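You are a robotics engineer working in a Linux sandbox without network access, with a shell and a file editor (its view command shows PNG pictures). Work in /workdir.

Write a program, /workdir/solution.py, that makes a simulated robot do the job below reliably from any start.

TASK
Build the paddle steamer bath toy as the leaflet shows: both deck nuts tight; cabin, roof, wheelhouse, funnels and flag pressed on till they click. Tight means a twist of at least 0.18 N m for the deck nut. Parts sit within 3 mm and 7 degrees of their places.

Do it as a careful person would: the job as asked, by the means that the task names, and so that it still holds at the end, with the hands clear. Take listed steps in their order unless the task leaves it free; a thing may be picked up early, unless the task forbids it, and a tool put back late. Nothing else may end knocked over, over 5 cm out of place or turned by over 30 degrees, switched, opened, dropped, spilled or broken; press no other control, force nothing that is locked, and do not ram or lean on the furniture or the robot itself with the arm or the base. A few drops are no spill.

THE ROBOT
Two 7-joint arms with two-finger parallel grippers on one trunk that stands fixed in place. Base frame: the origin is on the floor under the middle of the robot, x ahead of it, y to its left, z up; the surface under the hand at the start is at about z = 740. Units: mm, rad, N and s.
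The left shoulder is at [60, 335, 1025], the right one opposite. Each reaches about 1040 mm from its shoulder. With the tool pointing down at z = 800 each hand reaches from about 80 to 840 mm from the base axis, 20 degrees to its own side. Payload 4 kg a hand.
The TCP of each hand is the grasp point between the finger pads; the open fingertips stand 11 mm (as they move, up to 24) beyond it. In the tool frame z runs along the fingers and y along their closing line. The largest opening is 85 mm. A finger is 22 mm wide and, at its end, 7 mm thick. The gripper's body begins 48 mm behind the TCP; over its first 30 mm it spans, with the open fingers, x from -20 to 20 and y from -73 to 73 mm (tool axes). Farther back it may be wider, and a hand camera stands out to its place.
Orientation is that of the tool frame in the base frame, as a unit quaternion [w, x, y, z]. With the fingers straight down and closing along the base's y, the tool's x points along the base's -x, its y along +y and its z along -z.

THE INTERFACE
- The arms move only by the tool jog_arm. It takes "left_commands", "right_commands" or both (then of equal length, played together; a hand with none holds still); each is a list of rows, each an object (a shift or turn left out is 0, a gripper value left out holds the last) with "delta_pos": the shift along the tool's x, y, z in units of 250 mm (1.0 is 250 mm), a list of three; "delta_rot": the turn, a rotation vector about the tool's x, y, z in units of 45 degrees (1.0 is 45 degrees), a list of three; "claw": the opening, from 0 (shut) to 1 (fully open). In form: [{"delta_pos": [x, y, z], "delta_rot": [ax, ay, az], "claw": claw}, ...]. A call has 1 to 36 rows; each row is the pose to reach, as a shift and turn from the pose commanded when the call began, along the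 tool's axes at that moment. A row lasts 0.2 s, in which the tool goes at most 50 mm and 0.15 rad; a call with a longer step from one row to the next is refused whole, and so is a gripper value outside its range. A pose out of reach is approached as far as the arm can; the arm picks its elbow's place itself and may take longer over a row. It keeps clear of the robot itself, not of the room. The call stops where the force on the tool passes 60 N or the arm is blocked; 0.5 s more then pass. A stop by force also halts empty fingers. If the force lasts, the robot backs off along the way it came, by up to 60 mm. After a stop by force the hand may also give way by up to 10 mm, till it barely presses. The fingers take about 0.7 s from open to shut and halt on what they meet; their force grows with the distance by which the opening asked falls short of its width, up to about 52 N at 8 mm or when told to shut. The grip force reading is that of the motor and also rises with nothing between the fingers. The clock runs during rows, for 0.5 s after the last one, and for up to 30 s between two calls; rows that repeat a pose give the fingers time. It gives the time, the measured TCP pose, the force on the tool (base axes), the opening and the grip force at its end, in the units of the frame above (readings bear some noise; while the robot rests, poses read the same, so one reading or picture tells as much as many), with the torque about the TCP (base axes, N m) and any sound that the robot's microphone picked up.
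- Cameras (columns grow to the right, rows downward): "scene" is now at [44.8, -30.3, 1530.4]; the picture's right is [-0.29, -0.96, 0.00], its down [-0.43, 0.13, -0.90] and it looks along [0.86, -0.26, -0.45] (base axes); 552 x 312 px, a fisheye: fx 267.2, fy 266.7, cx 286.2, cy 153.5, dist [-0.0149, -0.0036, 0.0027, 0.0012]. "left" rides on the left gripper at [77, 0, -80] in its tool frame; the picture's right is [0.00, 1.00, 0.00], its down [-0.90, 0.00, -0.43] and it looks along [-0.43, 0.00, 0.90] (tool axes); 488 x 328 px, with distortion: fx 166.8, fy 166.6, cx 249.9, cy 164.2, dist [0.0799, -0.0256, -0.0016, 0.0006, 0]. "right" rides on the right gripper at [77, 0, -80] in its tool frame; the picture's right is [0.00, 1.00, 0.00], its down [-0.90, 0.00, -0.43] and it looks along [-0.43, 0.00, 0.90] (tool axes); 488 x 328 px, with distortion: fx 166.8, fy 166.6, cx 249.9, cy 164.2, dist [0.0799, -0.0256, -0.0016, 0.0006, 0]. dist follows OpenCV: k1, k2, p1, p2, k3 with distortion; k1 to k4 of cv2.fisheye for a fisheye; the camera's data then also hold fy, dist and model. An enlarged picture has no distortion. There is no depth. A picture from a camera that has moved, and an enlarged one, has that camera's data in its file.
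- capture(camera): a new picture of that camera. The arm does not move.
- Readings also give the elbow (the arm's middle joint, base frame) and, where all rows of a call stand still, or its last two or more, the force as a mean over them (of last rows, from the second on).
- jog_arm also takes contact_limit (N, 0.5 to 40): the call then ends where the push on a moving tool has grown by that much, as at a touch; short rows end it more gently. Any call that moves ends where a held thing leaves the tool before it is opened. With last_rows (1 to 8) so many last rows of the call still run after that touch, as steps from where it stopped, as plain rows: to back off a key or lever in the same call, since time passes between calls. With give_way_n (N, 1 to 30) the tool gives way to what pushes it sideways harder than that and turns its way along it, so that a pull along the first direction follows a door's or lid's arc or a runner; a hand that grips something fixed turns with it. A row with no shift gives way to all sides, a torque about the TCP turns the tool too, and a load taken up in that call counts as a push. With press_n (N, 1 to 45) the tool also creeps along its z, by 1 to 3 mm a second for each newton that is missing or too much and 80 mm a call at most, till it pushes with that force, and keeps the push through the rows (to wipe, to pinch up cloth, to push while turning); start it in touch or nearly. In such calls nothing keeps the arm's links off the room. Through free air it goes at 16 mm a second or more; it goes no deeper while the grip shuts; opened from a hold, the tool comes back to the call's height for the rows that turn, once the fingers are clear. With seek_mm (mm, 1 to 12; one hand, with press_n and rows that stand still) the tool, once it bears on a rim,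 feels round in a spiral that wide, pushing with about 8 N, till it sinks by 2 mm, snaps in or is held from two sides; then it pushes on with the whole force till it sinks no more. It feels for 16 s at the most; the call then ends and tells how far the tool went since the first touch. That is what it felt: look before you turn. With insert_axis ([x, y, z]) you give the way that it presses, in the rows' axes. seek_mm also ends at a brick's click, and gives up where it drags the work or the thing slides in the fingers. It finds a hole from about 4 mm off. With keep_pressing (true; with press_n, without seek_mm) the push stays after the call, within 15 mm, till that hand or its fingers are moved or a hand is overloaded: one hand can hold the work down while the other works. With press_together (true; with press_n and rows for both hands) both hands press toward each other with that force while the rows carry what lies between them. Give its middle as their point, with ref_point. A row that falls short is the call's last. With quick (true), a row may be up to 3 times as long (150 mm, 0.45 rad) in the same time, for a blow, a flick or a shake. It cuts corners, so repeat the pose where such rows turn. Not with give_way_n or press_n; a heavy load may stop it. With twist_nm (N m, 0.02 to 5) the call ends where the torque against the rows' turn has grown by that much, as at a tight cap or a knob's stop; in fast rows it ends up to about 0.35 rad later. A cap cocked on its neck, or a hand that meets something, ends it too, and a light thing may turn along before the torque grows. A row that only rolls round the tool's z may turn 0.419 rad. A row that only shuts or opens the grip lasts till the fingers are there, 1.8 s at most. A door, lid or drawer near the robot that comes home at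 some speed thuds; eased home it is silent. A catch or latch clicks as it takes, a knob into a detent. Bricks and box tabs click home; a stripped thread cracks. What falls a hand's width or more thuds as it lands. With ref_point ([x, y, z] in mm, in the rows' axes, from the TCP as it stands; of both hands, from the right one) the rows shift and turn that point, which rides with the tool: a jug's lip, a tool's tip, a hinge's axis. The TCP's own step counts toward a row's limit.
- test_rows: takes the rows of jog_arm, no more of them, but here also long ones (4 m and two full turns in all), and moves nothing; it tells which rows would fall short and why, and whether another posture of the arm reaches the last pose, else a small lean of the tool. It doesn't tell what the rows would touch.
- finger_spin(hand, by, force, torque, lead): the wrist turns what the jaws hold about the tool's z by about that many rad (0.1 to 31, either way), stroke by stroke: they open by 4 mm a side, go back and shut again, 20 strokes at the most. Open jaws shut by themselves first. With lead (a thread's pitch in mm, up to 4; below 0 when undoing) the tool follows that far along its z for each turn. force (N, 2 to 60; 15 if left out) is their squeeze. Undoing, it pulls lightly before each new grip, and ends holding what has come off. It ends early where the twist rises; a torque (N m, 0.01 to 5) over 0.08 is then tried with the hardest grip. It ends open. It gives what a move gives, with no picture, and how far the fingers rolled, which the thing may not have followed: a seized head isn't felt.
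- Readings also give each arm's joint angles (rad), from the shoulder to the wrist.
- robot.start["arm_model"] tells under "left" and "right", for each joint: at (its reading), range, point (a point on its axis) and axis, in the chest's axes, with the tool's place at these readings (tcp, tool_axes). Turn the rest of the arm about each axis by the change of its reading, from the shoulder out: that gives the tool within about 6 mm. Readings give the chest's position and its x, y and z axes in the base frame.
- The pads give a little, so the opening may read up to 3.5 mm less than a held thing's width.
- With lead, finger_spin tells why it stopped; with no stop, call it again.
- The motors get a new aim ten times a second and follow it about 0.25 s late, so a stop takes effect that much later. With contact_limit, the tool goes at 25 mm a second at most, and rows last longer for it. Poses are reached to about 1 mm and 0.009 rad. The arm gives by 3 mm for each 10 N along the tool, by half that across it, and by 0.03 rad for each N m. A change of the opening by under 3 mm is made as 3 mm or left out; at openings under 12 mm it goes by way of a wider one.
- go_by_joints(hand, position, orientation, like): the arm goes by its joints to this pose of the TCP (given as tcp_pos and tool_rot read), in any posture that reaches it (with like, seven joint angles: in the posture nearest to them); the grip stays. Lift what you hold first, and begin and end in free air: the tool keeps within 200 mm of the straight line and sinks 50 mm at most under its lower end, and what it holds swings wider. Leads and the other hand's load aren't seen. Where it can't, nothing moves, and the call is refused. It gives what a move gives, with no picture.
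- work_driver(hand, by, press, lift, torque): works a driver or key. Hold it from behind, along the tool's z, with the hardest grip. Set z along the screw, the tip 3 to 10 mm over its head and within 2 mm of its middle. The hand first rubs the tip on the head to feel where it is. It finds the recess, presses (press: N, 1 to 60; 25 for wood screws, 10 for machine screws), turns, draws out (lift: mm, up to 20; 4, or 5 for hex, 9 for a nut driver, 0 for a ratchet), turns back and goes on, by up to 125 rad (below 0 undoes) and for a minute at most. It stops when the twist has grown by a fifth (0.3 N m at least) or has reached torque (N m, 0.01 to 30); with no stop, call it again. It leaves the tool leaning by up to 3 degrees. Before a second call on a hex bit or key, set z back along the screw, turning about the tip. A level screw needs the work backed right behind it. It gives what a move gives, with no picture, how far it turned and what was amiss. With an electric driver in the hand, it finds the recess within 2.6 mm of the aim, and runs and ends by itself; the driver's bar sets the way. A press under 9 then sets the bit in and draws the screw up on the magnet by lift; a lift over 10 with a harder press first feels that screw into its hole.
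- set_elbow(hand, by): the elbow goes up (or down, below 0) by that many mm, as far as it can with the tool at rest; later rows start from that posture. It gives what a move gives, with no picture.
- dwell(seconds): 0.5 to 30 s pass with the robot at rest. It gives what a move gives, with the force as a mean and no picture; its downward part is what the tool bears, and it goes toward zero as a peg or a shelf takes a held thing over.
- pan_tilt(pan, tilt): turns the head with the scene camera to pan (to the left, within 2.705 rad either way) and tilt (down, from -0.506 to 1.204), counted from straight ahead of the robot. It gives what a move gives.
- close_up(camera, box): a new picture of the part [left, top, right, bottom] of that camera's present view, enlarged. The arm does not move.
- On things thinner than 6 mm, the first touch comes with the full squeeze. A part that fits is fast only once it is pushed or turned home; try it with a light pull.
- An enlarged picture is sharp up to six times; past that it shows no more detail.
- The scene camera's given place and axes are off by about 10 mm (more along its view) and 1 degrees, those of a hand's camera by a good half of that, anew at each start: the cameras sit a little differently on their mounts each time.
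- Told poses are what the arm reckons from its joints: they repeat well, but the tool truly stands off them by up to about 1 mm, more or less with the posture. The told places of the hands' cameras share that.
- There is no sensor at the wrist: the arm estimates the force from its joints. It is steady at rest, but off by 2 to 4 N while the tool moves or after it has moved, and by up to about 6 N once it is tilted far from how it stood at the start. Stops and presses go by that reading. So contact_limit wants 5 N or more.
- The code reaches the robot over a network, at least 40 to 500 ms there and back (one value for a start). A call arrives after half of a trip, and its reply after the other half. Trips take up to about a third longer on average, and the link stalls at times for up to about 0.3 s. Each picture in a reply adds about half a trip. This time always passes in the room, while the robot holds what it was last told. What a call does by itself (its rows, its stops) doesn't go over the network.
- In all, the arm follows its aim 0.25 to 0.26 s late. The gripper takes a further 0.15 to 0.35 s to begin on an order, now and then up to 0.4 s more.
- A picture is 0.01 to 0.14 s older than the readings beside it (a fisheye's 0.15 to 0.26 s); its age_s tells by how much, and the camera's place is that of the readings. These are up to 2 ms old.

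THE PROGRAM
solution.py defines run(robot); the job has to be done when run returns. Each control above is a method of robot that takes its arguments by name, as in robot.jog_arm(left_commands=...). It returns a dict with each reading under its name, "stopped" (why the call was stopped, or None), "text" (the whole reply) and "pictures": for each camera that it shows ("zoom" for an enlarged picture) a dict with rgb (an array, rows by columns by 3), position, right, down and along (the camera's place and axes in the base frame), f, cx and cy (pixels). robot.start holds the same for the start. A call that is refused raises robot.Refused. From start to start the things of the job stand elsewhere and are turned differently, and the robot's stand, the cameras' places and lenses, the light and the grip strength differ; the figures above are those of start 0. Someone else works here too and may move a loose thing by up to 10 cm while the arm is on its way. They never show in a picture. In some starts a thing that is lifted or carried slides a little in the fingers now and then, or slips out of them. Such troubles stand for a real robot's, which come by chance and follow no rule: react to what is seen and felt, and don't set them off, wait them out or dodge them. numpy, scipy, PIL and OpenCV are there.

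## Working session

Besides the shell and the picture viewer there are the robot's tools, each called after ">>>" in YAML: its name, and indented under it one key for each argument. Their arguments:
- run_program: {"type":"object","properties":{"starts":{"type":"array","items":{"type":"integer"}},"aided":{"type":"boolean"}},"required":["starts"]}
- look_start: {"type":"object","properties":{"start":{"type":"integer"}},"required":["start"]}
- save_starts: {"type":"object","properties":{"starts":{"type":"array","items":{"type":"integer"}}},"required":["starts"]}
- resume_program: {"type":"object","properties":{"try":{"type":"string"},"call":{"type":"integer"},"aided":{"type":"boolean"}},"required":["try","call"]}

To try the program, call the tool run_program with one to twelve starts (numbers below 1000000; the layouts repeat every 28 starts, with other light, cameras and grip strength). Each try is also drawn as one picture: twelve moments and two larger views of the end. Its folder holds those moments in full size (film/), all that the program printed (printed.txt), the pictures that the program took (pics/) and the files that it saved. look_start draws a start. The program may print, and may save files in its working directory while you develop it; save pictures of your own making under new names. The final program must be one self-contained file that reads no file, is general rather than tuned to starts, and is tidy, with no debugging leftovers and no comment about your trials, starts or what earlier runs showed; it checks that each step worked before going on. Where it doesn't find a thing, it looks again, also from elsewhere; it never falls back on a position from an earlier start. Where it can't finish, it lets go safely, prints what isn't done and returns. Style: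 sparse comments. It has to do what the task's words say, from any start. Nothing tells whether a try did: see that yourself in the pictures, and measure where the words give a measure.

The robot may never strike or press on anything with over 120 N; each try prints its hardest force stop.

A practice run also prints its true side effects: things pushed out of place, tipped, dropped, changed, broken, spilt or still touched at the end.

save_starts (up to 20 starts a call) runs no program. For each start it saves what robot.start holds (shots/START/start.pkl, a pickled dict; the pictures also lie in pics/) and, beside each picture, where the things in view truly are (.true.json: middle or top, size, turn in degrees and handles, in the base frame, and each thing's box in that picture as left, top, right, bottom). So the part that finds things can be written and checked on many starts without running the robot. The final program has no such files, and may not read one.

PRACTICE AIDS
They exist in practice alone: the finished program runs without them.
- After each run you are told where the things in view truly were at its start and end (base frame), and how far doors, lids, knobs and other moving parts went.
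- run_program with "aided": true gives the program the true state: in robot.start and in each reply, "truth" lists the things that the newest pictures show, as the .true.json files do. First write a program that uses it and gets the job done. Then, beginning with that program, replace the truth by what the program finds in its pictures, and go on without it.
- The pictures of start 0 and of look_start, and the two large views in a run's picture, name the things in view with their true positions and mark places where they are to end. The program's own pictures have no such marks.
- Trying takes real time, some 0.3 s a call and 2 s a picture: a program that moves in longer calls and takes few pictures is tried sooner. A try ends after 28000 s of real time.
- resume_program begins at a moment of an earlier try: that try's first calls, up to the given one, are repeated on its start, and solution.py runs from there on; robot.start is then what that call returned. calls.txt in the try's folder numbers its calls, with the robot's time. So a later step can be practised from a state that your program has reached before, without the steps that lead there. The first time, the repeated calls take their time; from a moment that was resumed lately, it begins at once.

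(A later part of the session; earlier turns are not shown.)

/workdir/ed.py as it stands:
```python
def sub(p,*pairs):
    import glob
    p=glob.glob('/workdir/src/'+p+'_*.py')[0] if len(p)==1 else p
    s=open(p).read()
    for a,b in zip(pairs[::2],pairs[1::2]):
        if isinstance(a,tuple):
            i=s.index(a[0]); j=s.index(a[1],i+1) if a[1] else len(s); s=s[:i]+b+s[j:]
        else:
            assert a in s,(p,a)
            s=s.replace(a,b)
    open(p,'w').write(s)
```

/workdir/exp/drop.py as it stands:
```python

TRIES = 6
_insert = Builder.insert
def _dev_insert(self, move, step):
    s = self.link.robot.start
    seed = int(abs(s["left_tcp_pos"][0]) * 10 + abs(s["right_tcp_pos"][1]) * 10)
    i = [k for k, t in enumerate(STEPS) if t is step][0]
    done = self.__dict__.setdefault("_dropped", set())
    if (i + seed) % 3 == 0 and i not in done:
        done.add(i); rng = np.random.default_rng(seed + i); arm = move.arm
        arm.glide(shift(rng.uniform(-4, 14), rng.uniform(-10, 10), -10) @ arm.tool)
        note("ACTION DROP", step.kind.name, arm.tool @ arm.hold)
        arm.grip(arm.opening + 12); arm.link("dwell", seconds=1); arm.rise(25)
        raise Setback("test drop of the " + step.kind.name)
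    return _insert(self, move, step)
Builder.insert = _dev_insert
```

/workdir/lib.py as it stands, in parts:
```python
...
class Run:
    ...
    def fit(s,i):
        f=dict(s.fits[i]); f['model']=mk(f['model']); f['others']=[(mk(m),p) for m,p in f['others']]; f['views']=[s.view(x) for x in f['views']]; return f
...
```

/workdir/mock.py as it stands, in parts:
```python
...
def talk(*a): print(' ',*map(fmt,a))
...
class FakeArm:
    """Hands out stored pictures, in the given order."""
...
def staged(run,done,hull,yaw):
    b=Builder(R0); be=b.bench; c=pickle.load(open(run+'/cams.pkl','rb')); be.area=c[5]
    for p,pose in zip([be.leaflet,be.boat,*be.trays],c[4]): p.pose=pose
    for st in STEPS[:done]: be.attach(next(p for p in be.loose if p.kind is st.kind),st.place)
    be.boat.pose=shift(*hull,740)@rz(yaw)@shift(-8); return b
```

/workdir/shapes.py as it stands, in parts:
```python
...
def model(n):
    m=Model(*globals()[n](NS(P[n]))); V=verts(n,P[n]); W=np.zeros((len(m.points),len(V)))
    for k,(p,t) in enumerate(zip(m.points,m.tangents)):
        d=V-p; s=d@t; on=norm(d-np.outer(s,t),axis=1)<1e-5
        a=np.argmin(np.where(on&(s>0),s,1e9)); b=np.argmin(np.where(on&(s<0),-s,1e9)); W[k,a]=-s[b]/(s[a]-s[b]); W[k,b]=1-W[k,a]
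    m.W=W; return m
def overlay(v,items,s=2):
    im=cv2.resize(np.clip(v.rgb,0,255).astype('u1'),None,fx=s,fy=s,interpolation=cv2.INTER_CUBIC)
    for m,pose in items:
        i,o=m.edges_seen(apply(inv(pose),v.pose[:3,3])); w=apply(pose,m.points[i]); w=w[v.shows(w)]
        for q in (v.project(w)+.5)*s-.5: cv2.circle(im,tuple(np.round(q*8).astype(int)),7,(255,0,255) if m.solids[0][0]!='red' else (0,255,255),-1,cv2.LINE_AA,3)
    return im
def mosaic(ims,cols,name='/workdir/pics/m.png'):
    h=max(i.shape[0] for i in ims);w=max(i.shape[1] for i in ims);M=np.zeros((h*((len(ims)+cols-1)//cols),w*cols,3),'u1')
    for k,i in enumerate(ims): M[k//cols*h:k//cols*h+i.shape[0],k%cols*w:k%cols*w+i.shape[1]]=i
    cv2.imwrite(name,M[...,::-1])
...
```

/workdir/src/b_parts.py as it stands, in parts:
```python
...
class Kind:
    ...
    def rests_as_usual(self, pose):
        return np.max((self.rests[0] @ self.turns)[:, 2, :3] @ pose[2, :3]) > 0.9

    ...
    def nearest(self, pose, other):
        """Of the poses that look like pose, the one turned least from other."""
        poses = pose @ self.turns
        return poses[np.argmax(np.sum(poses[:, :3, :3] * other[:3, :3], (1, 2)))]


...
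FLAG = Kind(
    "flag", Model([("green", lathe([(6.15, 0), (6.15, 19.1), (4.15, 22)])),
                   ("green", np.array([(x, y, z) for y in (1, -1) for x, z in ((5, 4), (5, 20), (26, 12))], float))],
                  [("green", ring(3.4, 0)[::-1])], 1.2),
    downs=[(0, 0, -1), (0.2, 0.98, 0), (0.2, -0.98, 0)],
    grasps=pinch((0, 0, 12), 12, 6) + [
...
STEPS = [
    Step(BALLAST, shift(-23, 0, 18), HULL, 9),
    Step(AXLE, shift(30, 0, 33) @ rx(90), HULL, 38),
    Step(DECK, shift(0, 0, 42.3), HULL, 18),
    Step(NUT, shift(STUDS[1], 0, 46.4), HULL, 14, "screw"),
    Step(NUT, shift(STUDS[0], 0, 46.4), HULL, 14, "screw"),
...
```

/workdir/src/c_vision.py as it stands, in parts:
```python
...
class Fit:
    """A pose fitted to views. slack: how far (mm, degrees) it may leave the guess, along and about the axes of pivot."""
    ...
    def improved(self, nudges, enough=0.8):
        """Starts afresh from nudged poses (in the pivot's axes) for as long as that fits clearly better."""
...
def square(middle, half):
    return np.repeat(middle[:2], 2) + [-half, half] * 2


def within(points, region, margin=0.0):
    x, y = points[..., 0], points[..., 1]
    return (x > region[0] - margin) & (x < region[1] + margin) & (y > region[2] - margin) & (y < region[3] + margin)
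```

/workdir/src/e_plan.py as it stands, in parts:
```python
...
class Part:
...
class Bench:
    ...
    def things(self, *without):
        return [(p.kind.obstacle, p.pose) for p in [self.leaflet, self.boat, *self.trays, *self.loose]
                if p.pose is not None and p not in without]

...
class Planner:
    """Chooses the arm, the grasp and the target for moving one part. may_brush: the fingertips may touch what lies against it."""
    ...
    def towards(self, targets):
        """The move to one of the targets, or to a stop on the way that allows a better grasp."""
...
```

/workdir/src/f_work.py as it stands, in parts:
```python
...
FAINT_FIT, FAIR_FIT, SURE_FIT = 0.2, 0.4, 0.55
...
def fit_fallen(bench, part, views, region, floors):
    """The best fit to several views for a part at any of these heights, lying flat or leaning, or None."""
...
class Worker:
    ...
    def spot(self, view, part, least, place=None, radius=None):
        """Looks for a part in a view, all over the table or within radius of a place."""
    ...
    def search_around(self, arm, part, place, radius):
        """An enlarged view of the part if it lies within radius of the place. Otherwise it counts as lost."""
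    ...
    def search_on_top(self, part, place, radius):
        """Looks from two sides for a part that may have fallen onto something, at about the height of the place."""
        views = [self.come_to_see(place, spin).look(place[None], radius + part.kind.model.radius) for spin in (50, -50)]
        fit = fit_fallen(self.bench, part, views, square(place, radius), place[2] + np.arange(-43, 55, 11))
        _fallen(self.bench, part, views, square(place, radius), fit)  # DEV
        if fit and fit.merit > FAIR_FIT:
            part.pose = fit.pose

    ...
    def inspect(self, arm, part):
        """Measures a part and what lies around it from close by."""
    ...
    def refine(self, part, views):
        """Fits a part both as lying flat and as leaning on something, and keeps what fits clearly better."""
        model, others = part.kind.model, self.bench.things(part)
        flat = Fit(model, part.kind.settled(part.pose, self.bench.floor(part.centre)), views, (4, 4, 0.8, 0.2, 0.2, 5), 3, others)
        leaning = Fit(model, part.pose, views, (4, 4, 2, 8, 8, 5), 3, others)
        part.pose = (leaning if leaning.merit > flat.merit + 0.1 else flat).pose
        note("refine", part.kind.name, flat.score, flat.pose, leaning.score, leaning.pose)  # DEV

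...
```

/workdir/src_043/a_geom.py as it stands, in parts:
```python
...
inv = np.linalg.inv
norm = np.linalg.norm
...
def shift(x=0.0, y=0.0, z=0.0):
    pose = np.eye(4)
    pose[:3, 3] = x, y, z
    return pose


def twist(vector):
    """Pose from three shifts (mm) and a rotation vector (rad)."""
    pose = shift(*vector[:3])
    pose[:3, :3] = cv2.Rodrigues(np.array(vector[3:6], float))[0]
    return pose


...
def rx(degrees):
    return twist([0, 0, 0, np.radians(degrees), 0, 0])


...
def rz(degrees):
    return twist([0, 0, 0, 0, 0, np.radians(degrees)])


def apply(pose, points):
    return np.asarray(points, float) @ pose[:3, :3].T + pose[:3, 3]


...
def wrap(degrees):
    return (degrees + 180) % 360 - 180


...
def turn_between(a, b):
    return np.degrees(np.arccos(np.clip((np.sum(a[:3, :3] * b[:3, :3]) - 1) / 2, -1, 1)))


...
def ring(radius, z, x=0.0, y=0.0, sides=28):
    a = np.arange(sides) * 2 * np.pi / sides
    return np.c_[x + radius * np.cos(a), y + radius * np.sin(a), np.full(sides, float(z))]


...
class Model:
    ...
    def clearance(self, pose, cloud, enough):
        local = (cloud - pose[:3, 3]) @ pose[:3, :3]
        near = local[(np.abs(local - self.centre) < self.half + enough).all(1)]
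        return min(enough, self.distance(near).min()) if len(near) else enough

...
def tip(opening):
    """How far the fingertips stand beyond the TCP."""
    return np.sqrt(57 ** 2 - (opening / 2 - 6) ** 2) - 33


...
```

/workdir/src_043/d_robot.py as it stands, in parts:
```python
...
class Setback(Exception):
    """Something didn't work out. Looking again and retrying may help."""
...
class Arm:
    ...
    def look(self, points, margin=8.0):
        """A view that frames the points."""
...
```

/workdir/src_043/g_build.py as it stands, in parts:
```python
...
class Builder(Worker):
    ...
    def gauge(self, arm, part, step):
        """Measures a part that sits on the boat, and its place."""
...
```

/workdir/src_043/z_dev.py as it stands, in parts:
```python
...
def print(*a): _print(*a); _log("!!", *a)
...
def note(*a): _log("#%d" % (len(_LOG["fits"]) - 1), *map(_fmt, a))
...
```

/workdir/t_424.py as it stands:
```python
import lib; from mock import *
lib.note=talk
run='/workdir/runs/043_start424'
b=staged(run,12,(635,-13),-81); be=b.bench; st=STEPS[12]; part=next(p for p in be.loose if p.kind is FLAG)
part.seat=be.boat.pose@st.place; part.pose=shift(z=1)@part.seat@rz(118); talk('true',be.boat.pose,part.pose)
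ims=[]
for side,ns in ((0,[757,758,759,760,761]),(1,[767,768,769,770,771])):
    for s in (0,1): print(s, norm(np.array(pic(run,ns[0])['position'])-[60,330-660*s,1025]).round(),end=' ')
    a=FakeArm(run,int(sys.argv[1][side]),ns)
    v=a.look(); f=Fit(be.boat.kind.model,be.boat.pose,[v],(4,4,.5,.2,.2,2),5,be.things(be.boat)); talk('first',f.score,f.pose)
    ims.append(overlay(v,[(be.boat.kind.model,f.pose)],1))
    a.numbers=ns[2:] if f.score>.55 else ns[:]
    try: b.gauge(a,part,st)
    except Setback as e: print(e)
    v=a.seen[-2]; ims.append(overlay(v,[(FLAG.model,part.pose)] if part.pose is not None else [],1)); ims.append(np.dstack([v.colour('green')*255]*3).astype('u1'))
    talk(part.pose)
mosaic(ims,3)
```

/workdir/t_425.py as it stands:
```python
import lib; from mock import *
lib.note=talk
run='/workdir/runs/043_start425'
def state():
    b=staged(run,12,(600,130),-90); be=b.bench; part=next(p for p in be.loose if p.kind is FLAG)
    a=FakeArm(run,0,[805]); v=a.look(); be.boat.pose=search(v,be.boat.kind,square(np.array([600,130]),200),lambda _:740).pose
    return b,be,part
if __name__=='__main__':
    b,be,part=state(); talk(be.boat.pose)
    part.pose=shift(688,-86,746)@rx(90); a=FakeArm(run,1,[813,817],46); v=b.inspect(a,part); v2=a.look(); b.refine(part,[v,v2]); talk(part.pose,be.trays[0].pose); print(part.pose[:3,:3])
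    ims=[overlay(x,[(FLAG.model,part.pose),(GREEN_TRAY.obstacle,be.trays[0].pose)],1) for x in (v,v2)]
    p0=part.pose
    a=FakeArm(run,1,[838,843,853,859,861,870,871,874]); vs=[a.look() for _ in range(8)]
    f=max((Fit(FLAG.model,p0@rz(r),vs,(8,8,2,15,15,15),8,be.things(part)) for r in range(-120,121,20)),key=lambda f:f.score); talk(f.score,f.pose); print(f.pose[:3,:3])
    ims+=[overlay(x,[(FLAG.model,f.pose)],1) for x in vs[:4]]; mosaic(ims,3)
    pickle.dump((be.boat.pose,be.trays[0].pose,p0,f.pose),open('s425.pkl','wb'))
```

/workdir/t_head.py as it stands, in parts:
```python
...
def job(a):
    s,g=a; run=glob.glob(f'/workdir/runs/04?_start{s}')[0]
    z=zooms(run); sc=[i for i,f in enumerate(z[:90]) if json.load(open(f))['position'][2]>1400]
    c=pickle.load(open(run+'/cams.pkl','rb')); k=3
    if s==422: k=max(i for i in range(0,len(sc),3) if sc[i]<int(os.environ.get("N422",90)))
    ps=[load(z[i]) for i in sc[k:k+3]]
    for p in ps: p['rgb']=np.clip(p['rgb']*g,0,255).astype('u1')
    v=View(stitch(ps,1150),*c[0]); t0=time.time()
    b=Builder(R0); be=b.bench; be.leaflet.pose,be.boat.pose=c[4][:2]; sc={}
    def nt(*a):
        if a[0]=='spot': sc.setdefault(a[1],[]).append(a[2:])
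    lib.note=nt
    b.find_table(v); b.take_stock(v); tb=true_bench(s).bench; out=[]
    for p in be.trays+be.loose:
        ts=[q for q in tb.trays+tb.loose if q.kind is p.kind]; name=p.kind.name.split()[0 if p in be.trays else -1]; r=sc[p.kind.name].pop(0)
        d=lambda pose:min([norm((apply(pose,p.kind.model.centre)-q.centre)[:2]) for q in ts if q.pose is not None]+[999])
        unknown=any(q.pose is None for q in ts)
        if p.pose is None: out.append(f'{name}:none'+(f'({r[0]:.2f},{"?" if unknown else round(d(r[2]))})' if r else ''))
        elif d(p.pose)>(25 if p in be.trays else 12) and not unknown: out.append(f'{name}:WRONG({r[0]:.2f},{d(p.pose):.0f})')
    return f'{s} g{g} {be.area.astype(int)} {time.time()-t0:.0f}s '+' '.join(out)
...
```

View /workdir/pics/m.png

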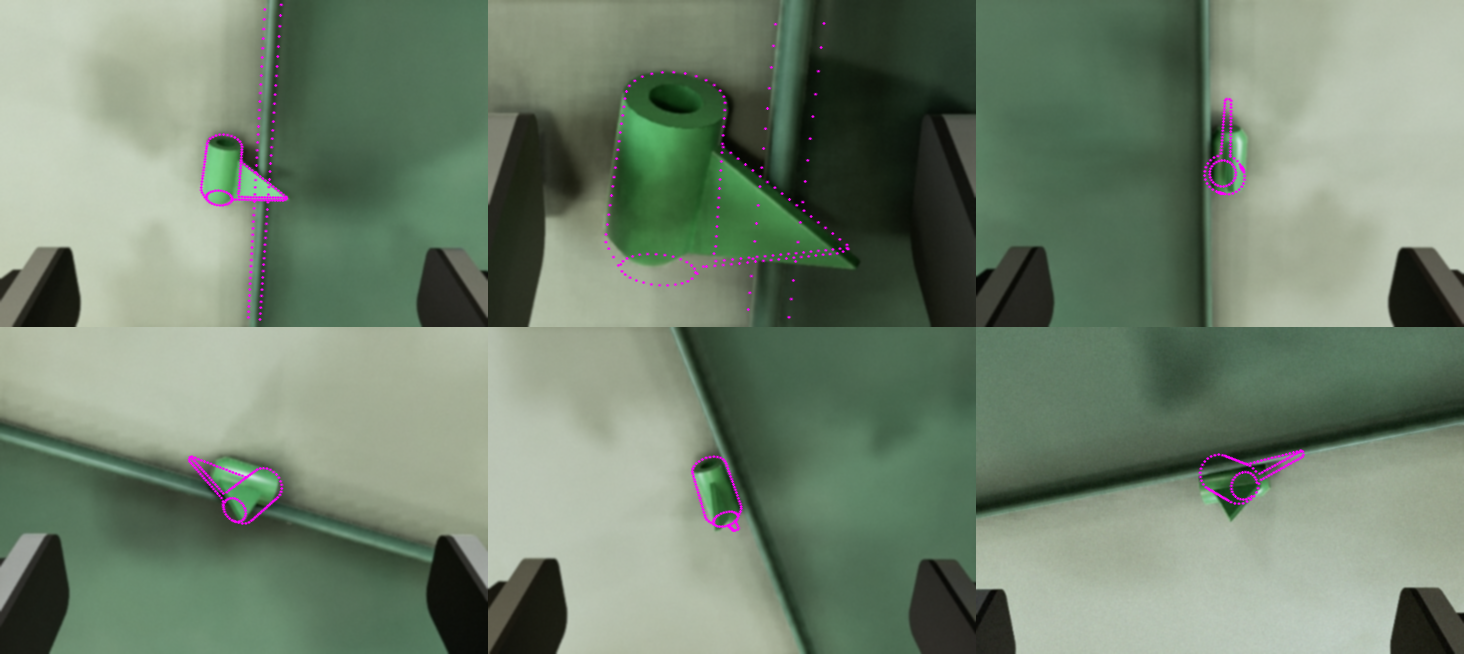

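```bash
cd /workdir; python3 - <<'E'
from ed import sub
sub('b',('class Kind:','    def rests_as_usual'),'''class Kind:
    """A sort of thing. turns leave it unchanged. Each of downs may point down when it rests, each of leans when it is propped up."""

    def __init__(self, name, model, turns=(np.eye(4),), downs=((0, 0, -1),), grasps=(), yaws=180, obstacle=None, leans=()):
        self.name, self.model, self.turns, self.grasps, self.yaws = name, model, np.array(turns), grasps, yaws
        self.obstacle = obstacle or model
        self.paint = model.solids[0][0]
        self.rests, self.leans = [self._lying(down) for down in downs], [self._lying(down) for down in leans]

    def _lying(self, down):
        rest = twist(np.r_[0, 0, 0, Rotation.align_vectors([[0, 0, -1]], [down])[0].as_rotvec()])
        return shift(*-apply(rest, self.model.centre)[:2], -apply(rest, self.model.corners)[:, 2].min()) @ rest

    def resting_poses(self, step, rests):
        """Each of the rests at the origin, spun in steps of that many degrees."""
        poses = []
        for rest in rests:
            folds = np.sum((rest @ self.turns @ inv(rest))[:, 2, 2] > 0.999)
            span = 360 / folds if folds < 8 else step
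            poses += [rz(yaw) @ rest for yaw in np.arange(0, span - 1e-6, step) if abs(wrap(yaw)) <= self.yaws]
        return poses

    def stance(self, pose):
        """0 for the usual way to rest, 1 for another, 2 for propped up."""
        likeness = [np.max((rest @ self.turns)[:, 2, :3] @ pose[2, :3]) for rest in self.rests + self.leans]
        return int(np.digitize(np.argmax(likeness), [1, len(self.rests)]))

''',('    def rests_as_usual','    def steady'),'',
'ANY_FACE = [','VANE_UP = [-rz(a)[:3, 0] for a in range(-80, 81, 20)]\nANY_FACE = [',
'downs=[(0, 0, -1), (0.2, 0.98, 0), (0.2, -0.98, 0)],','downs=[(0, 0, -1), (0.2, 0.98, 0), (0.2, -0.98, 0)], leans=VANE_UP,',
'downs=[(0, 0, -1), (0.18, 0.98, 0), (0.18, -0.98, 0)],','downs=[(0, 0, -1), (0.18, 0.98, 0), (0.18, -0.98, 0)], leans=VANE_UP,')
sub('e','self.kind.resting_poses(45)','self.kind.resting_poses(45, self.kind.rests)')
sub('c','''    poses = kind.resting_poses(np.clip(np.degrees(3 * grain / model.radius), 4, 10))
''','''    poses = kind.resting_poses(np.clip(np.degrees(3 * grain / model.radius), 4, 10), kind.rests + kind.leans)
''',
('    chosen = {True','    def belief'),'''    chosen = [], [], []
    for score, pose in sorted((m for m in matches if m[0] > 0.2), key=lambda m: -m[0]):
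        centre, stance = apply(pose, model.centre), kind.stance(pose)
        if len(chosen[stance]) == 7 or not within(centre, region):
            continue
        if all(norm(centre - apply(p, model.centre)) > 0.4 * model.radius or turn_between(kind.nearest(pose, p), p) > 25 for p in chosen[stance]):
            gap = min([10] + [other.clearance(at, apply(pose, model.cloud), 10) for other, at in others])
            if gap > -9 and (stance < 2 or gap < 4):
                chosen[stance].append(pose)
    fits = [Fit(model, pose, [view], (10, 10, 1, *[6 if kind.stance(pose) == 2 else 2] * 2, 10), 2.5 * grain, others)
            for pose in itertools.chain(hints, *chosen)]

''',
'(1.25 if kind.rests_as_usual(fit.pose) else 1)','(1.25, 1, 0.9)[kind.stance(fit.pose)]')
E
grep -n "rests_as_usual\|resting_poses" src/*.py exp/stress.py exp/drop.py t_mc.py
cat > t_425b.py <<'E'
from t_425 import *
b,be,part=state(); ims=[]
for ns in ([813,817],[824,830],[838,840],[843,843],[853,853],[859,861],[870,871],[874,874]):
    part.pose=shift(688,-86,746)@rx(90); a=FakeArm(run,1,ns+ns,46); t0=time.time()
    try: v=b.inspect(a,part)
    except Setback as e: print(e); continue
    v2=a.look(); b.refine(part,[v,v2]); talk(ns,part.pose,'pennant up',np.degrees(np.arcsin(part.pose[2,0])),time.time()-t0)
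    ims.append(overlay(v2,[(FLAG.model,part.pose)],1))
mosaic(ims,4)
E
python3 t_425b.py
```

```text
src/b_parts.py:100:    def resting_poses(self, step, rests):
src/c_vision.py:295:    poses = kind.resting_poses(np.clip(np.degrees(3 * grain / model.radius), 4, 10), kind.rests + kind.leans)
src/e_plan.py:204:        rests = [(rest, 3) for rest in self.kind.resting_poses(45, self.kind.rests) if self.kind.steady(rest)]
  spot flag 0.66 0.99 <699.0 -78.1 745.6 h -96 89 173>
  refine flag 0.43 <699.1 -78.4 746.0 h -97 90 173> 0.67 <698.6 -78.2 744.8 h -96 89 173>
  refine flag 0.40 <699.5 -78.2 747.0 h -97 90 173> 0.65 <698.9 -78.2 746.2 h -97 89 172>
  [813, 817] <698.9 -78.2 746.2 h -97 89 172> pennant up 25.63 0.84
  spot flag 0.61 1.00 <677.3 -78.4 741.7 h -118 83 1>
  refine flag 0.14 <692.7 -77.0 740.0 h -161 0 66> 0.55 <677.1 -78.1 740.0 h -121 82 2>
  refine flag 0.16 <693.8 -76.9 740.0 h -169 0 -59> 0.42 <676.8 -78.0 740.7 h -120 83 1>
  [824, 830] <676.8 -78.0 740.7 h -120 83 1> pennant up 76.87 0.95
  spot flag 0.69 0.83 <679.1 -79.3 741.9 h 167 73 -20>
  refine flag 0.25 <695.6 -85.7 740.0 h 158 0 -110> 0.64 <680.3 -79.4 739.2 h 153 70 -21>
  refine flag 0.24 <695.6 -85.8 740.0 h 158 0 -67> 0.56 <681.5 -79.8 737.2 h 140 70 -21>
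  [838, 840] <681.5 -79.8 737.2 h 140 70 -21> pennant up 69.22 1.42
  spot flag 0.78 0.94 <696.9 -87.0 745.7 h -29 89 163>
  refine flag 0.13 <678.4 -82.0 740.0 h -11 0 14> 0.77 <696.9 -87.1 745.5 h -30 89 163>
  refine flag 0.20 <680.0 -83.7 740.0 h -5 0 36> 0.77 <696.9 -87.4 745.0 h -27 89 163>
  [843, 843] <696.9 -87.4 745.0 h -27 89 163> pennant up 89.03 1.27
  spot flag 0.74 0.72 <696.2 -86.2 745.7 h -36 88 161>
  refine flag 0.15 <675.9 -77.1 740.0 h -19 0 -97> 0.74 <696.1 -86.1 745.4 h -36 88 162>
  refine flag 0.18 <675.6 -76.9 740.0 h -23 0 39> 0.74 <695.9 -85.9 745.2 h -35 88 162>
  [853, 853] <695.9 -85.9 745.2 h -35 88 162> pennant up 88.30 0.93
  spot flag 0.67 0.89 <701.6 -83.5 745.6 h -129 90 160>
  refine flag 0.12 <681.0 -77.2 739.9 h -22 0 -71> 0.68 <702.0 -83.0 744.4 h -130 90 160>
  refine flag 0.09 <683.7 -76.5 740.1 h -24 0 93> 0.70 <702.2 -82.7 743.7 h -130 90 160>
  [859, 861] <702.2 -82.7 743.7 h -130 90 160> pennant up 89.11 1.05
  spot flag 0.77 0.82 <697.0 -86.7 746.5 h -156 92 160>
  refine flag 0.25 <678.6 -79.9 740.0 h -18 0 -97> 0.78 <697.1 -86.6 746.3 h -158 93 160>
  refine flag 0.26 <675.8 -79.3 740.0 h -17 0 -113> 0.82 <697.2 -86.7 745.5 h -167 93 160>
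  [870, 871] <697.2 -86.7 745.5 h -167 93 160> pennant up 86.22 0.92
  spot flag 0.46 0.83 <696.7 -85.6 745.3 h -33 87 165>
  refine flag 0.15 <676.3 -82.0 740.0 h -13 0 127> 0.44 <696.6 -85.4 744.7 h -37 87 164>
  refine flag 0.16 <676.8 -82.3 740.1 h -13 0 126> 0.44 <696.6 -85.3 744.5 h -39 87 163>
  [874, 874] <696.6 -85.3 744.5 h -39 87 163> pennant up 86.61 0.95
```

View /workdir/pics/m.png

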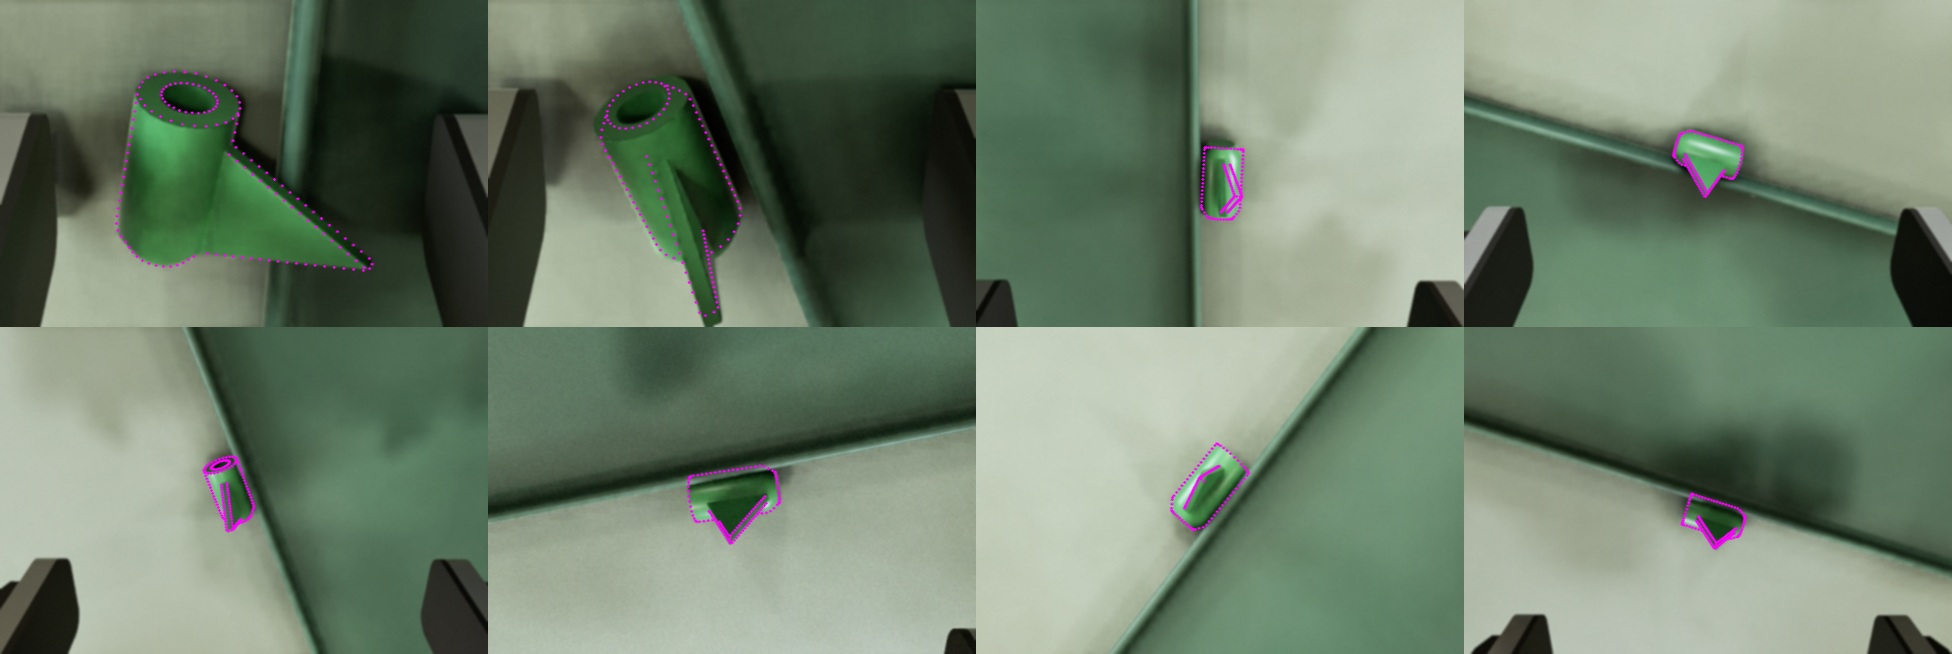

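```bash
cd /workdir; python3 - <<'E'
from ed import sub
sub('c','if len(chosen[stance]) == 7 or','if len(chosen[stance]) == (7, 7, 20)[stance] or')
E
python3 t_425b.py | grep -v refine
cat > t_425c.py <<'E'
from t_425 import *
b,be,part=state()
for ns in ([813,817],[843,843],[870,871]):
    part.pose=shift(688,-86,746)@rx(90); a=FakeArm(run,1,ns+ns,46); v=b.inspect(a,part); b.refine(part,[v,a.look()]); part.failed_grasps=[]
    st=STEPS[12]; seat=be.boat.pose@st.place; targets=[(seat,0)]+[(seat@k,2+turn_between(k,np.eye(4))/180) for k in st.askew]
    for i in range(3):
        t0=time.time(); m=Planner(be,b.arms,part).towards(targets); br=0
        if not m: m=Planner(be,b.arms,part,may_brush=True).towards(targets); br=1
        if not m: print('no plan'); break
        g=m.grasp.tool; talk('plan brush',br,m.arm.name,m.final,m.cost,'w',m.grasp.width,m.opening,'y in part',g[:3,1],'z',g[:3,2],'tips',apply(g,[0,0,tip(m.grasp.width)]),'tip z',apply(part.pose@g,[0,0,tip(m.grasp.width)])[2],m.target,time.time()-t0)
        part.failed_grasps.append(part.pose@g)
E
python3 t_425c.py | grep -v "refine\|spot"
```

```text
  spot flag 0.66 0.99 <699.0 -78.1 745.6 h -96 89 173>
  [813, 817] <698.9 -78.2 746.2 h -97 89 172> pennant up 25.63 1.02
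  spot flag 0.61 1.00 <677.3 -78.4 741.7 h -118 83 1>
  [824, 830] <676.8 -78.0 740.7 h -120 83 1> pennant up 76.87 1.08
  spot flag 0.69 0.83 <679.1 -79.3 741.9 h 167 73 -20>
  [838, 840] <681.5 -79.8 737.2 h 140 70 -21> pennant up 69.22 1.48
  spot flag 0.79 0.93 <696.9 -86.9 745.8 h -31 89 163>
  [843, 843] <696.9 -87.3 745.1 h -27 89 163> pennant up 89.02 1.33
  spot flag 0.74 0.72 <696.2 -86.2 745.7 h -36 88 161>
  [853, 853] <695.9 -85.9 745.2 h -35 88 162> pennant up 88.30 0.96
  spot flag 0.67 0.89 <701.6 -83.5 745.6 h -129 90 160>
  [859, 861] <702.2 -82.7 743.7 h -130 90 160> pennant up 89.11 1.03
  spot flag 0.77 0.82 <697.0 -86.7 746.5 h -156 92 160>
  [870, 871] <697.2 -86.7 745.5 h -167 93 160> pennant up 86.22 0.97
  spot flag 0.46 0.83 <696.7 -85.6 745.3 h -33 87 165>
  [874, 874] <696.6 -85.3 744.5 h -39 87 163> pennant up 86.61 1.00
  plan brush 0 right False 12.90 w 22 36 y in part [ 0.01  0.01 -1.  ] z [-0.43 -0.9  -0.01] tips [-7.79  0.07 10.93] tip z 743.02 <624.8 -138.3 750.2 h -78 90 -168> 3.27
  plan brush 0 right False 13.80 w 22 36 y in part [-0.01 -0.01  1.  ] z [-0.43 -0.9  -0.01] tips [-7.79  0.07 10.93] tip z 743.02 <624.8 -138.3 750.2 h -78 90 -168> 2.26
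  plan brush 0 right False 14.24 w 23 37 y in part [-0.15  0.09 -0.98] z [-0.43 -0.9  -0.01] tips [-6.75  2.33 12.06] tip z 745.52 <624.8 -138.3 750.2 h -78 90 -168> 2.44
  plan brush 0 right False 14.47 w 23 32.00 y in part [ 0.02  0.17 -0.98] z [-1.   -0.   -0.02] tips [-4.99 11.85 12.46] tip z 740.30 <621.0 -159.6 752.1 h -71 89 118> 2.71
  plan brush 0 right False 14.47 w 23 32.00 y in part [-0.02 -0.17  0.98] z [-1.   -0.   -0.02] tips [-4.99 11.85 12.46] tip z 740.30 <626.3 -153.2 752.1 h -26 89 163> 2.62
  plan brush 0 right False 14.75 w 23 37 y in part [ 0.01  0.34 -0.94] z [-1.   -0.   -0.02] tips [-5.02 11.43 14.33] tip z 740.30 <621.0 -159.6 752.1 h -71 89 118> 2.53
  plan brush 0 right False 38.19 w 24 33.00 y in part [-0.06  0.34 -0.94] z [-1.   -0.03  0.05] tips [-1.99  7.43 13.47] tip z 743.00 <621.3 -160.2 753.1 h 149 93 116> 2.09
  plan brush 0 right False 38.19 w 24 33.00 y in part [ 0.06 -0.34  0.94] z [-1.   -0.03  0.05] tips [-1.99  7.43 13.47] tip z 743.00 <626.9 -153.5 753.1 h -166 93 161> 2.02
  plan brush 0 right False 38.79 w 23 32.00 y in part [-0.06  0.17 -0.98] z [-1.   -0.03  0.05] tips [ 0.33 11.66 12.67] tip z 745.50 <621.3 -160.2 753.1 h 149 93 116> 2.00
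```

```bash
cd /workdir; python3 - <<'E'
from ed import sub
sub('f',('        if not self.spot(view, part, FAIR_FIT, part.centre, 40):','        self.refine(part, [view])'),'''        place = part.centre
        if not self.spot(view, part, FAIR_FIT, place, 40):
            view = self.search_around(arm, part, place, 130)
            if not view:
                self.search_on_top(part, np.r_[place[:2], bench.top + 45], 70)
                raise Setback(f"the {part.kind.name} is not where it was")
''')
sub('g',('        fit = Fit(part.kind.model, guess, [view], (0.5','        note("RESULT"'),'''        others, pivot = self.bench.things(part), shift(*guess[:3, 3])
        nudges = [shift(z=z) for z in (-8, -4, 4)] + [rz(a) for a in (-30, -15, 15, 30) if step.askew]
        fit = Fit(part.kind.model, guess, [view], (0.5, 0.5, 3, 1, 1, 8), 4, others, pivot).improved(nudges, 0.7)
        if fit.score < 0.25:
            # Its place may have been measured amiss.
            loose = Fit(part.kind.model, guess, [view], (4, 4, 1, 2, 2, 8), 6, others, pivot)
            loose = loose.improved(nudges + [shift(*offset) for offset in ring(3, 0, sides=6)], 0.7)
            fit = loose if loose.score > FAIR_FIT else fit
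''')
E
python3 t_424.py 10 | cut -c1-150
```

```text
  true <633.7 -5.1 740.0 h -81 0 0> <616.2 105.5 870.3 h 37 0 0>
0 502.0 1 673.0   first 0.54 <635.2 -6.5 739.3 h -82 0 -63>
  sight 0.59 0.61 [ 0.19 -0.36 -0.53 -0.    0.02  4.05 -0.22] <635.4 -6.9 738.7 h -82 0 -55>
  boat 0.59 0.62 [ 0.12 -0.19 -0.03 -0.    0.    0.02 -0.18]
  host 0.71 0.17 [ 0.01 -0.    0.   -0.29 -0.21 -0.   -0.1 ]
  RESULT flag 0.59 1.00 <0.0 -0.0 0.2 h 118 0 -40>
  <619.5 103.8 868.4 h 36 0 -70>
0 648.0 1 785.0   first 0.33 <635.3 -7.8 739.0 h -81 0 -79>
  sight 0.42 0.87 [ 0.1  -0.18  0.53 -0.02 -0.1   0.63  0.09] <635.8 -7.4 740.5 h -81 0 168>
  spot boat 0.49 0.87 <636.5 -5.8 742.3 h -81 0 164>
  sight 0.41 0.87 [ 3.58  6.07  0.39 -0.06 -0.09 -0.04  0.17] <635.9 -7.4 740.9 h -81 0 153>
  boat 0.45 0.38 [-0.21  0.18  0.07  0.01 -0.   -0.06 -0.24]
  host 0.47 0.13 [-0.34 -0.05 -0.   -0.39 -0.67  0.    0.43]
  RESULT flag 0.57 1.00 <-0.2 0.0 0.4 h 118 1 -40>
  <618.0 105.1 870.5 h 37 1 -156>
```

View /workdir/pics/m.png

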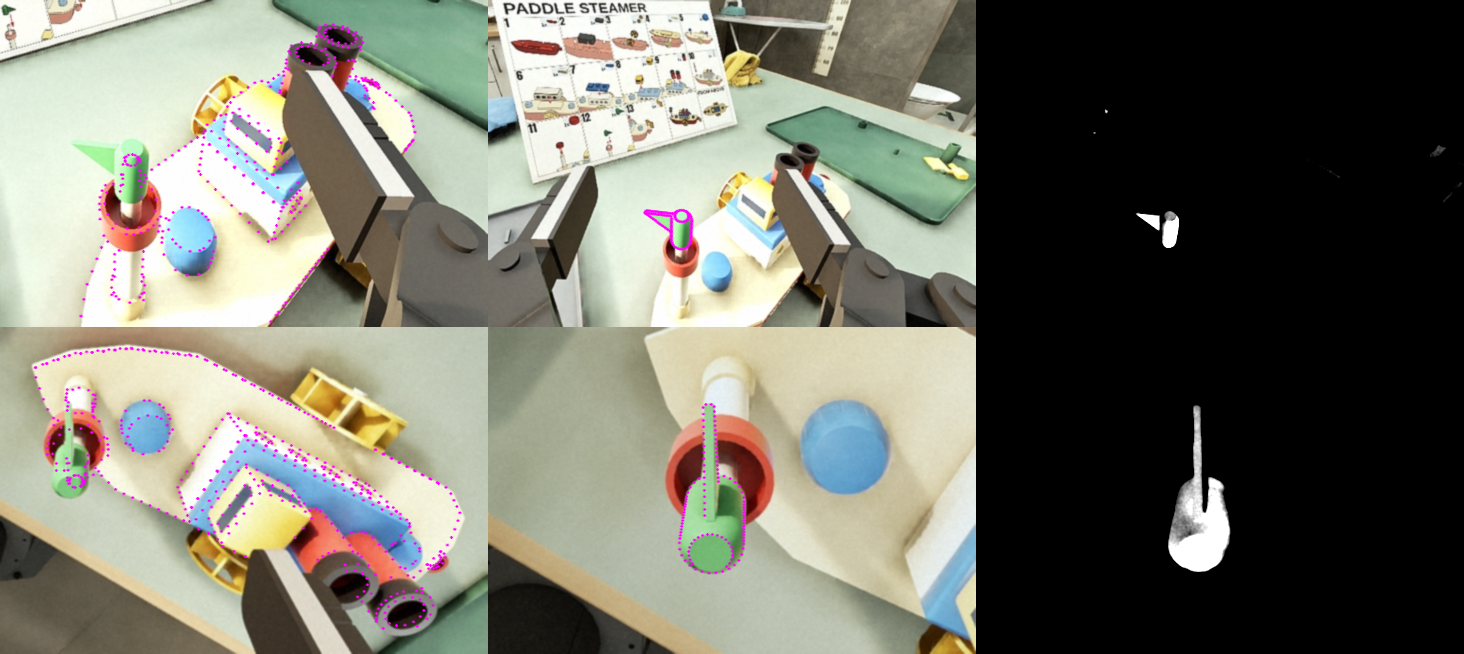

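```bash
cd /workdir; cat > t_424c.py <<'E'
import lib; from mock import *
lib.note=lambda *a: talk(*a) if a[0]=='RESULT' else None
run='/workdir/runs/043_start424'
b=staged(run,12,(635,-13),-81); be=b.bench; st=STEPS[12]; part=next(p for p in be.loose if p.kind is FLAG)
be.boat.pose=shift(635.9,-7.4,740.5)@rz(-81.2); b.sight_boat=lambda a:None
true=shift(618,105.1,870.5)@rz(37)
for d in ((3,0),(-3,0),(0,3),(0,-3),(2,2),(4,-2)):
    part.seat=be.boat.pose@st.place; part.pose=shift(z=1)@part.seat@rz(118)
    b.find_seat=lambda *a: shift(*d)@be.boat.pose@st.place
    try: b.gauge(FakeArm(run,0,[770]),part,st); talk(d,part.pose)
    except Setback as e: print(d,e)
part.pose=None; part.seat=None; t0=time.time()
vs=[FakeArm(run,1,[757]).look(),FakeArm(run,0,[767]).look()]
place=apply(be.boat.pose,[-35,0,125]); f=fit_fallen(be,part,vs,square(place,95),place[2]+np.arange(-43,55,11)); talk(f.merit,f.pose,time.time()-t0)
E
python3 t_424c.py; sed -i 's/^    if s==422: k=.*/    if s==422: k=18/' t_head.py
sed -i 's/    b.find_table(v); b.take_stock(v)/    b.find=lambda p:None; b.find_table(v); b.take_stock(v)/' t_head.py
(python3 t_head.py 1,1.3,0.6 > head.txt 2>&1 &); sleep 520; cat head.txt | cut -c1-220
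```

```text
  RESULT flag 0.53 1.00 <-2.7 -1.9 3.4 h 118 1 -136>
  (3, 0) <619.4 105.7 873.2 h 37 1 143>
  RESULT flag 0.52 0.92 <-0.7 0.2 -3.0 h 118 0 44>
  (-3, 0) <615.9 104.1 866.8 h 37 0 -38>
  RESULT flag 0.55 1.00 <0.7 -0.2 2.2 h 118 1 -67>
  (0, 3) <618.7 105.5 872.0 h 37 1 -148>
  RESULT flag 0.56 1.00 <-4.9 0.1 0.9 h 118 1 -73>
  (0, -3) <618.2 105.2 870.7 h 37 1 -154>
  RESULT flag 0.53 1.00 <-0.8 -1.0 4.1 h 118 1 -134>
  (2, 2) <619.7 105.9 873.9 h 37 1 145>
  RESULT flag 0.56 1.00 <-4.6 -3.9 1.0 h 118 1 -74>
  (4, -2) <618.2 105.2 870.8 h 37 1 -156>
  0.43 <618.4 104.7 870.7 h 37 3 162> 21.42
400 g1.0 [ 504 1000 -566  602] 14s 
401 g1.0 [ 502 1000 -630  550] 18s rudder:none(0.48,194)
402 g1.0 [ 500 1000 -628  550] 15s 
403 g1.0 [ 500 1000 -628  552] 20s deck:none(0.46,6)
404 g1.0 [ 502 1000 -528  646] 16s 
405 g1.0 [ 500 1000 -678  502] 16s 
406 g1.0 [ 498 1000 -580  608] 18s deck:none(0.43,5) rudder:none(0.44,206)
407 g1.0 [ 502 1000 -476  700] 15s flag:none(0.43,0)
408 g1.0 [ 502 1000 -578  600] 16s 
409 g1.0 [ 502 1000 -680  496] 15s flag:none(0.54,1)
410 g1.0 [ 500 1000 -628  552] 16s grey:WRONG(0.74,35) flag:none(0.53,0)
411 g1.0 [ 502 1000 -580  596] 14s 
412 g1.0 [ 492 1000 -482  708] 17s 
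413 g1.0 [ 500 1000 -580  598] 14s 
414 g1.0 [ 556 1000 -522  642] 14s grey:WRONG(0.63,52)
415 g1.0 [ 502 1000 -576  602] 15s 
416 g1.0 [ 500 1000 -580  598] 14s 
417 g1.0 [ 500 1000 -580  610] 16s 
418 g1.0 [ 502 1000 -578  600] 15s rudder:WRONG(0.62,254) wheelhouse:none(0.32,251)
419 g1.0 [ 506 1000 -618  548] 17s flag:none(0.51,3)
420 g1.0 [ 504 1000 -578  600] 16s grey:WRONG(0.87,26) flag:none(0.49,2)
421 g1.0 [ 498 1000 -526  652] 15s 
422 g1.0 [ 510 1000 -576  668] 18s green:WRONG(0.59,36) grey:WRONG(0.80,35) deck:WRONG(0.57,39) axle:WRONG(0.57,38) cabin:WRONG(0.58,42) roof:WRONG(0.74,35) mast:WRONG(0.72,38) block:WRONG(0.87,30) rudder:WRONG(0.62,39) 
423 g1.0 [ 502 1000 -480  694] 14s rudder:WRONG(0.78,13)
424 g1.0 [ 502 1000 -628  550] 16s 
425 g1.0 [ 496 1000 -480  710] 17s deck:none(0.52,4)
426 g1.0 [ 500 1000 -578  600] 16s 
427 g1.0 [ 494 1000 -576  604] 23s block:none(0.52,2) rudder:none(0.44,205) funnel:none(0.55,4) flag:none(0.32,10)
400 g1.3 [ 492 1000 -576  614] 27s deck:none(0.54,7) cabin:none(0.49,7) block:none(0.54,218)
401 g1.3 [ 490 1000 -640  560] 17s rudder:none(0.48,201)
402 g1.3 [ 488 1000 -640  560] 25s deck:none(0.49,2) cabin:none(0.47,5)
403 g1.3 [ 490 1000 -638  562] 22s cabin:none(0.50,3)
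404 g1.3 [ 492 1000 -528  646] 18s 
405 g1.3 [ 490 1000 -688  512] 25s deck:none(0.53,1) cabin:none(0.50,5) block:WRONG(0.59,36)
406 g1.3 [ 490 1000 -590  608] 23s cabin:none(0.48,7) rudder:none(0.41,206)
407 g1.3 [ 502 1000 -476  700] 15s flag:none(0.53,0)
408 g1.3 [ 490 1000 -578  610] 22s cabin:none(0.50,8)
409 g1.3 [ 490 1000 -680  508] 16s 
410 g1.3 [ 488 1000 -638  562] 20s grey:WRONG(0.74,37)
411 g1.3 [ 490 1000 -582  606] 22s cabin:none(0.55,2)
412 g1.3 [ 490 1000 -492  708] 23s block:none(0.42,2) rudder:WRONG(0.60,212)
413 g1.3 [ 488 1000 -580  608] 21s cabin:none(0.55,1)
414 g1.3 [ 558 1000 -522  642] 15s grey:WRONG(0.72,54)
415 g1.3 [ 490 1000 -578  612] 20s cabin:none(0.52,1)
416 g1.3 [ 488 1000 -580  608] 20s 
417 g1.3 [ 488 1000 -590  610] 25s cabin:none(0.42,3) flag:none(0.41,8)
418 g1.3 [ 502 1000 -578  610] 18s rudder:WRONG(0.61,254) wheelhouse:none(0.32,251)
419 g1.3 [ 506 1000 -620  556] 18s 
420 g1.3 [ 504 1000 -578  600] 20s grey:WRONG(0.86,26) block:none(0.45,24)
421 g1.3 [ 488 1000 -528  662] 18s 
422 g1.3 [ 506 1000 -576  674] 29s green:WRONG(0.60,36) grey:WRONG(0.74,35) deck:none(0.54,40) axle:WRONG(0.59,38) cabin:none(0.48,44) roof:WRONG(0.67,35) mast:WRONG(0.65,37) block:WRONG(0.83,30) rudder:WRONG(0.55,42) fu
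423 g1.3 [ 492 1000 -480  694] 16s rudder:WRONG(0.79,13)
424 g1.3 [ 490 1000 -630  560] 17s 
425 g1.3 [ 490 1000 -480  710] 22s 
426 g1.3 [ 500 1000 -578  600] 18s 
```

```bash
cd /workdir; pgrep -f t_head | wc -l; tail -n +56 head.txt | cut -c1-200; python3 - <<'E'
from ed import sub
sub('e','''        self.loose = [Part(step.kind) for step in sorted(STEPS, key=lambda step: -step.kind.model.radius)]
''','''        # Bulky parts are sought first, since a slim one may seem to fit inside them.
        self.loose = [Part(step.kind) for step in sorted(STEPS, key=lambda step: -ConvexHull(step.kind.model.corners).volume)]
''')
E
python3 -c "
from lib import *
print([p.kind.name for p in Bench().loose])"
```

```text
0
427 g1.3 [ 494 1000 -586  604] 28s deck:none(0.44,11) cabin:none(0.45,3) block:none(0.20,256) rudder:none(0.40,205) funnel:none(0.54,3) flag:none(0.32,10) nut:none(0.51,4) nut:none(0.51,4)
400 g0.6 [ 502 1000 -566  604] 18s deck:none(0.24,172) cabin:none(0.52,7) flag:none
401 g0.6 [ 502 1000 -630  550] 19s deck:none(0.45,5) cabin:none(0.53,2) rudder:none(0.42,201) flag:none
402 g0.6 [ 500 1000 -628  550] 19s deck:none(0.24,163) flag:none
403 g0.6 [ 492 1000 -628  552] 16s deck:none(0.22,193) flag:none
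404 g0.6 [ 502 1000 -528  646] 12s flag:none
405 g0.6 [ 500 1000 -678  502] 12s flag:none
406 g0.6 [ 492 1000 -580  608] 16s deck:none(0.34,2) rudder:none(0.50,12) flag:none
407 g0.6 [ 502 1000 -476  700] 16s cabin:none(0.54,4) block:WRONG(0.65,484) flag:none
408 g0.6 [ 502 1000 -578  600] 13s flag:none
409 g0.6 [ 502 1000 -680  496] 12s flag:none
410 g0.6 [ 500 1000 -628  552] 15s grey:WRONG(0.74,35) cabin:none(0.54,3) flag:none
411 g0.6 [ 502 1000 -580  596] 15s cabin:none(0.55,5) flag:none
412 g0.6 [ 490 1000 -482  708] 15s deck:none(0.22,835) flag:none
413 g0.6 [ 500 1000 -580  598] 13s cabin:none(0.52,5) flag:none
414 g0.6 [ 556 1000 -522  642] 12s grey:WRONG(0.60,53) cabin:none(0.53,5) flag:none
415 g0.6 [ 502 1000 -576  602] 9s flag:none
416 g0.6 [ 500 1000 -580  598] 10s flag:none
417 g0.6 [ 500 1000 -580  610] 14s deck:none(0.42,1) flag:none
418 g0.6 [ 502 1000 -578  600] 16s cabin:none(0.52,2) rudder:WRONG(0.58,254) wheelhouse:none(0.30,251) flag:none
419 g0.6 [ 506 1000 -618  548] 14s cabin:none(0.50,6) flag:none
420 g0.6 [ 504 1000 -578  600] 13s grey:WRONG(0.92,26) cabin:none(0.46,2) flag:none
421 g0.6 [ 498 1000 -526  652] 13s cabin:none(0.53,5) flag:none
422 g0.6 [ 508 1000 -578  668] 21s green:WRONG(0.57,36) grey:WRONG(0.82,34) deck:none(0.47,39) axle:none(0.50,39) cabin:none(0.46,41) roof:WRONG(0.66,35) mast:WRONG(0.67,38) block:WRONG(0.89,30) rudde
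423 g0.6 [ 502 1000 -480  694] 12s cabin:none(0.55,2) block:WRONG(0.66,595) flag:none
424 g0.6 [ 502 1000 -628  550] 16s cabin:none(0.53,5) flag:none
425 g0.6 [ 494 1000 -480  710] 13s deck:none(0.37,8) flag:none
426 g0.6 [ 500 1000 -578  600] 14s cabin:none(0.52,3) flag:none
427 g0.6 [ 494 1000 -576  604] 20s deck:none(0.24,841) block:none(0.27,246) rudder:none(0.31,189) flag:none
['paddle wheel axle', 'deck', 'cabin', 'cabin roof', 'ballast block', 'wheelhouse', 'funnel', 'funnel', 'rudder', 'mast', 'deck nut', 'deck nut', 'lookout basket', 'flag']
```

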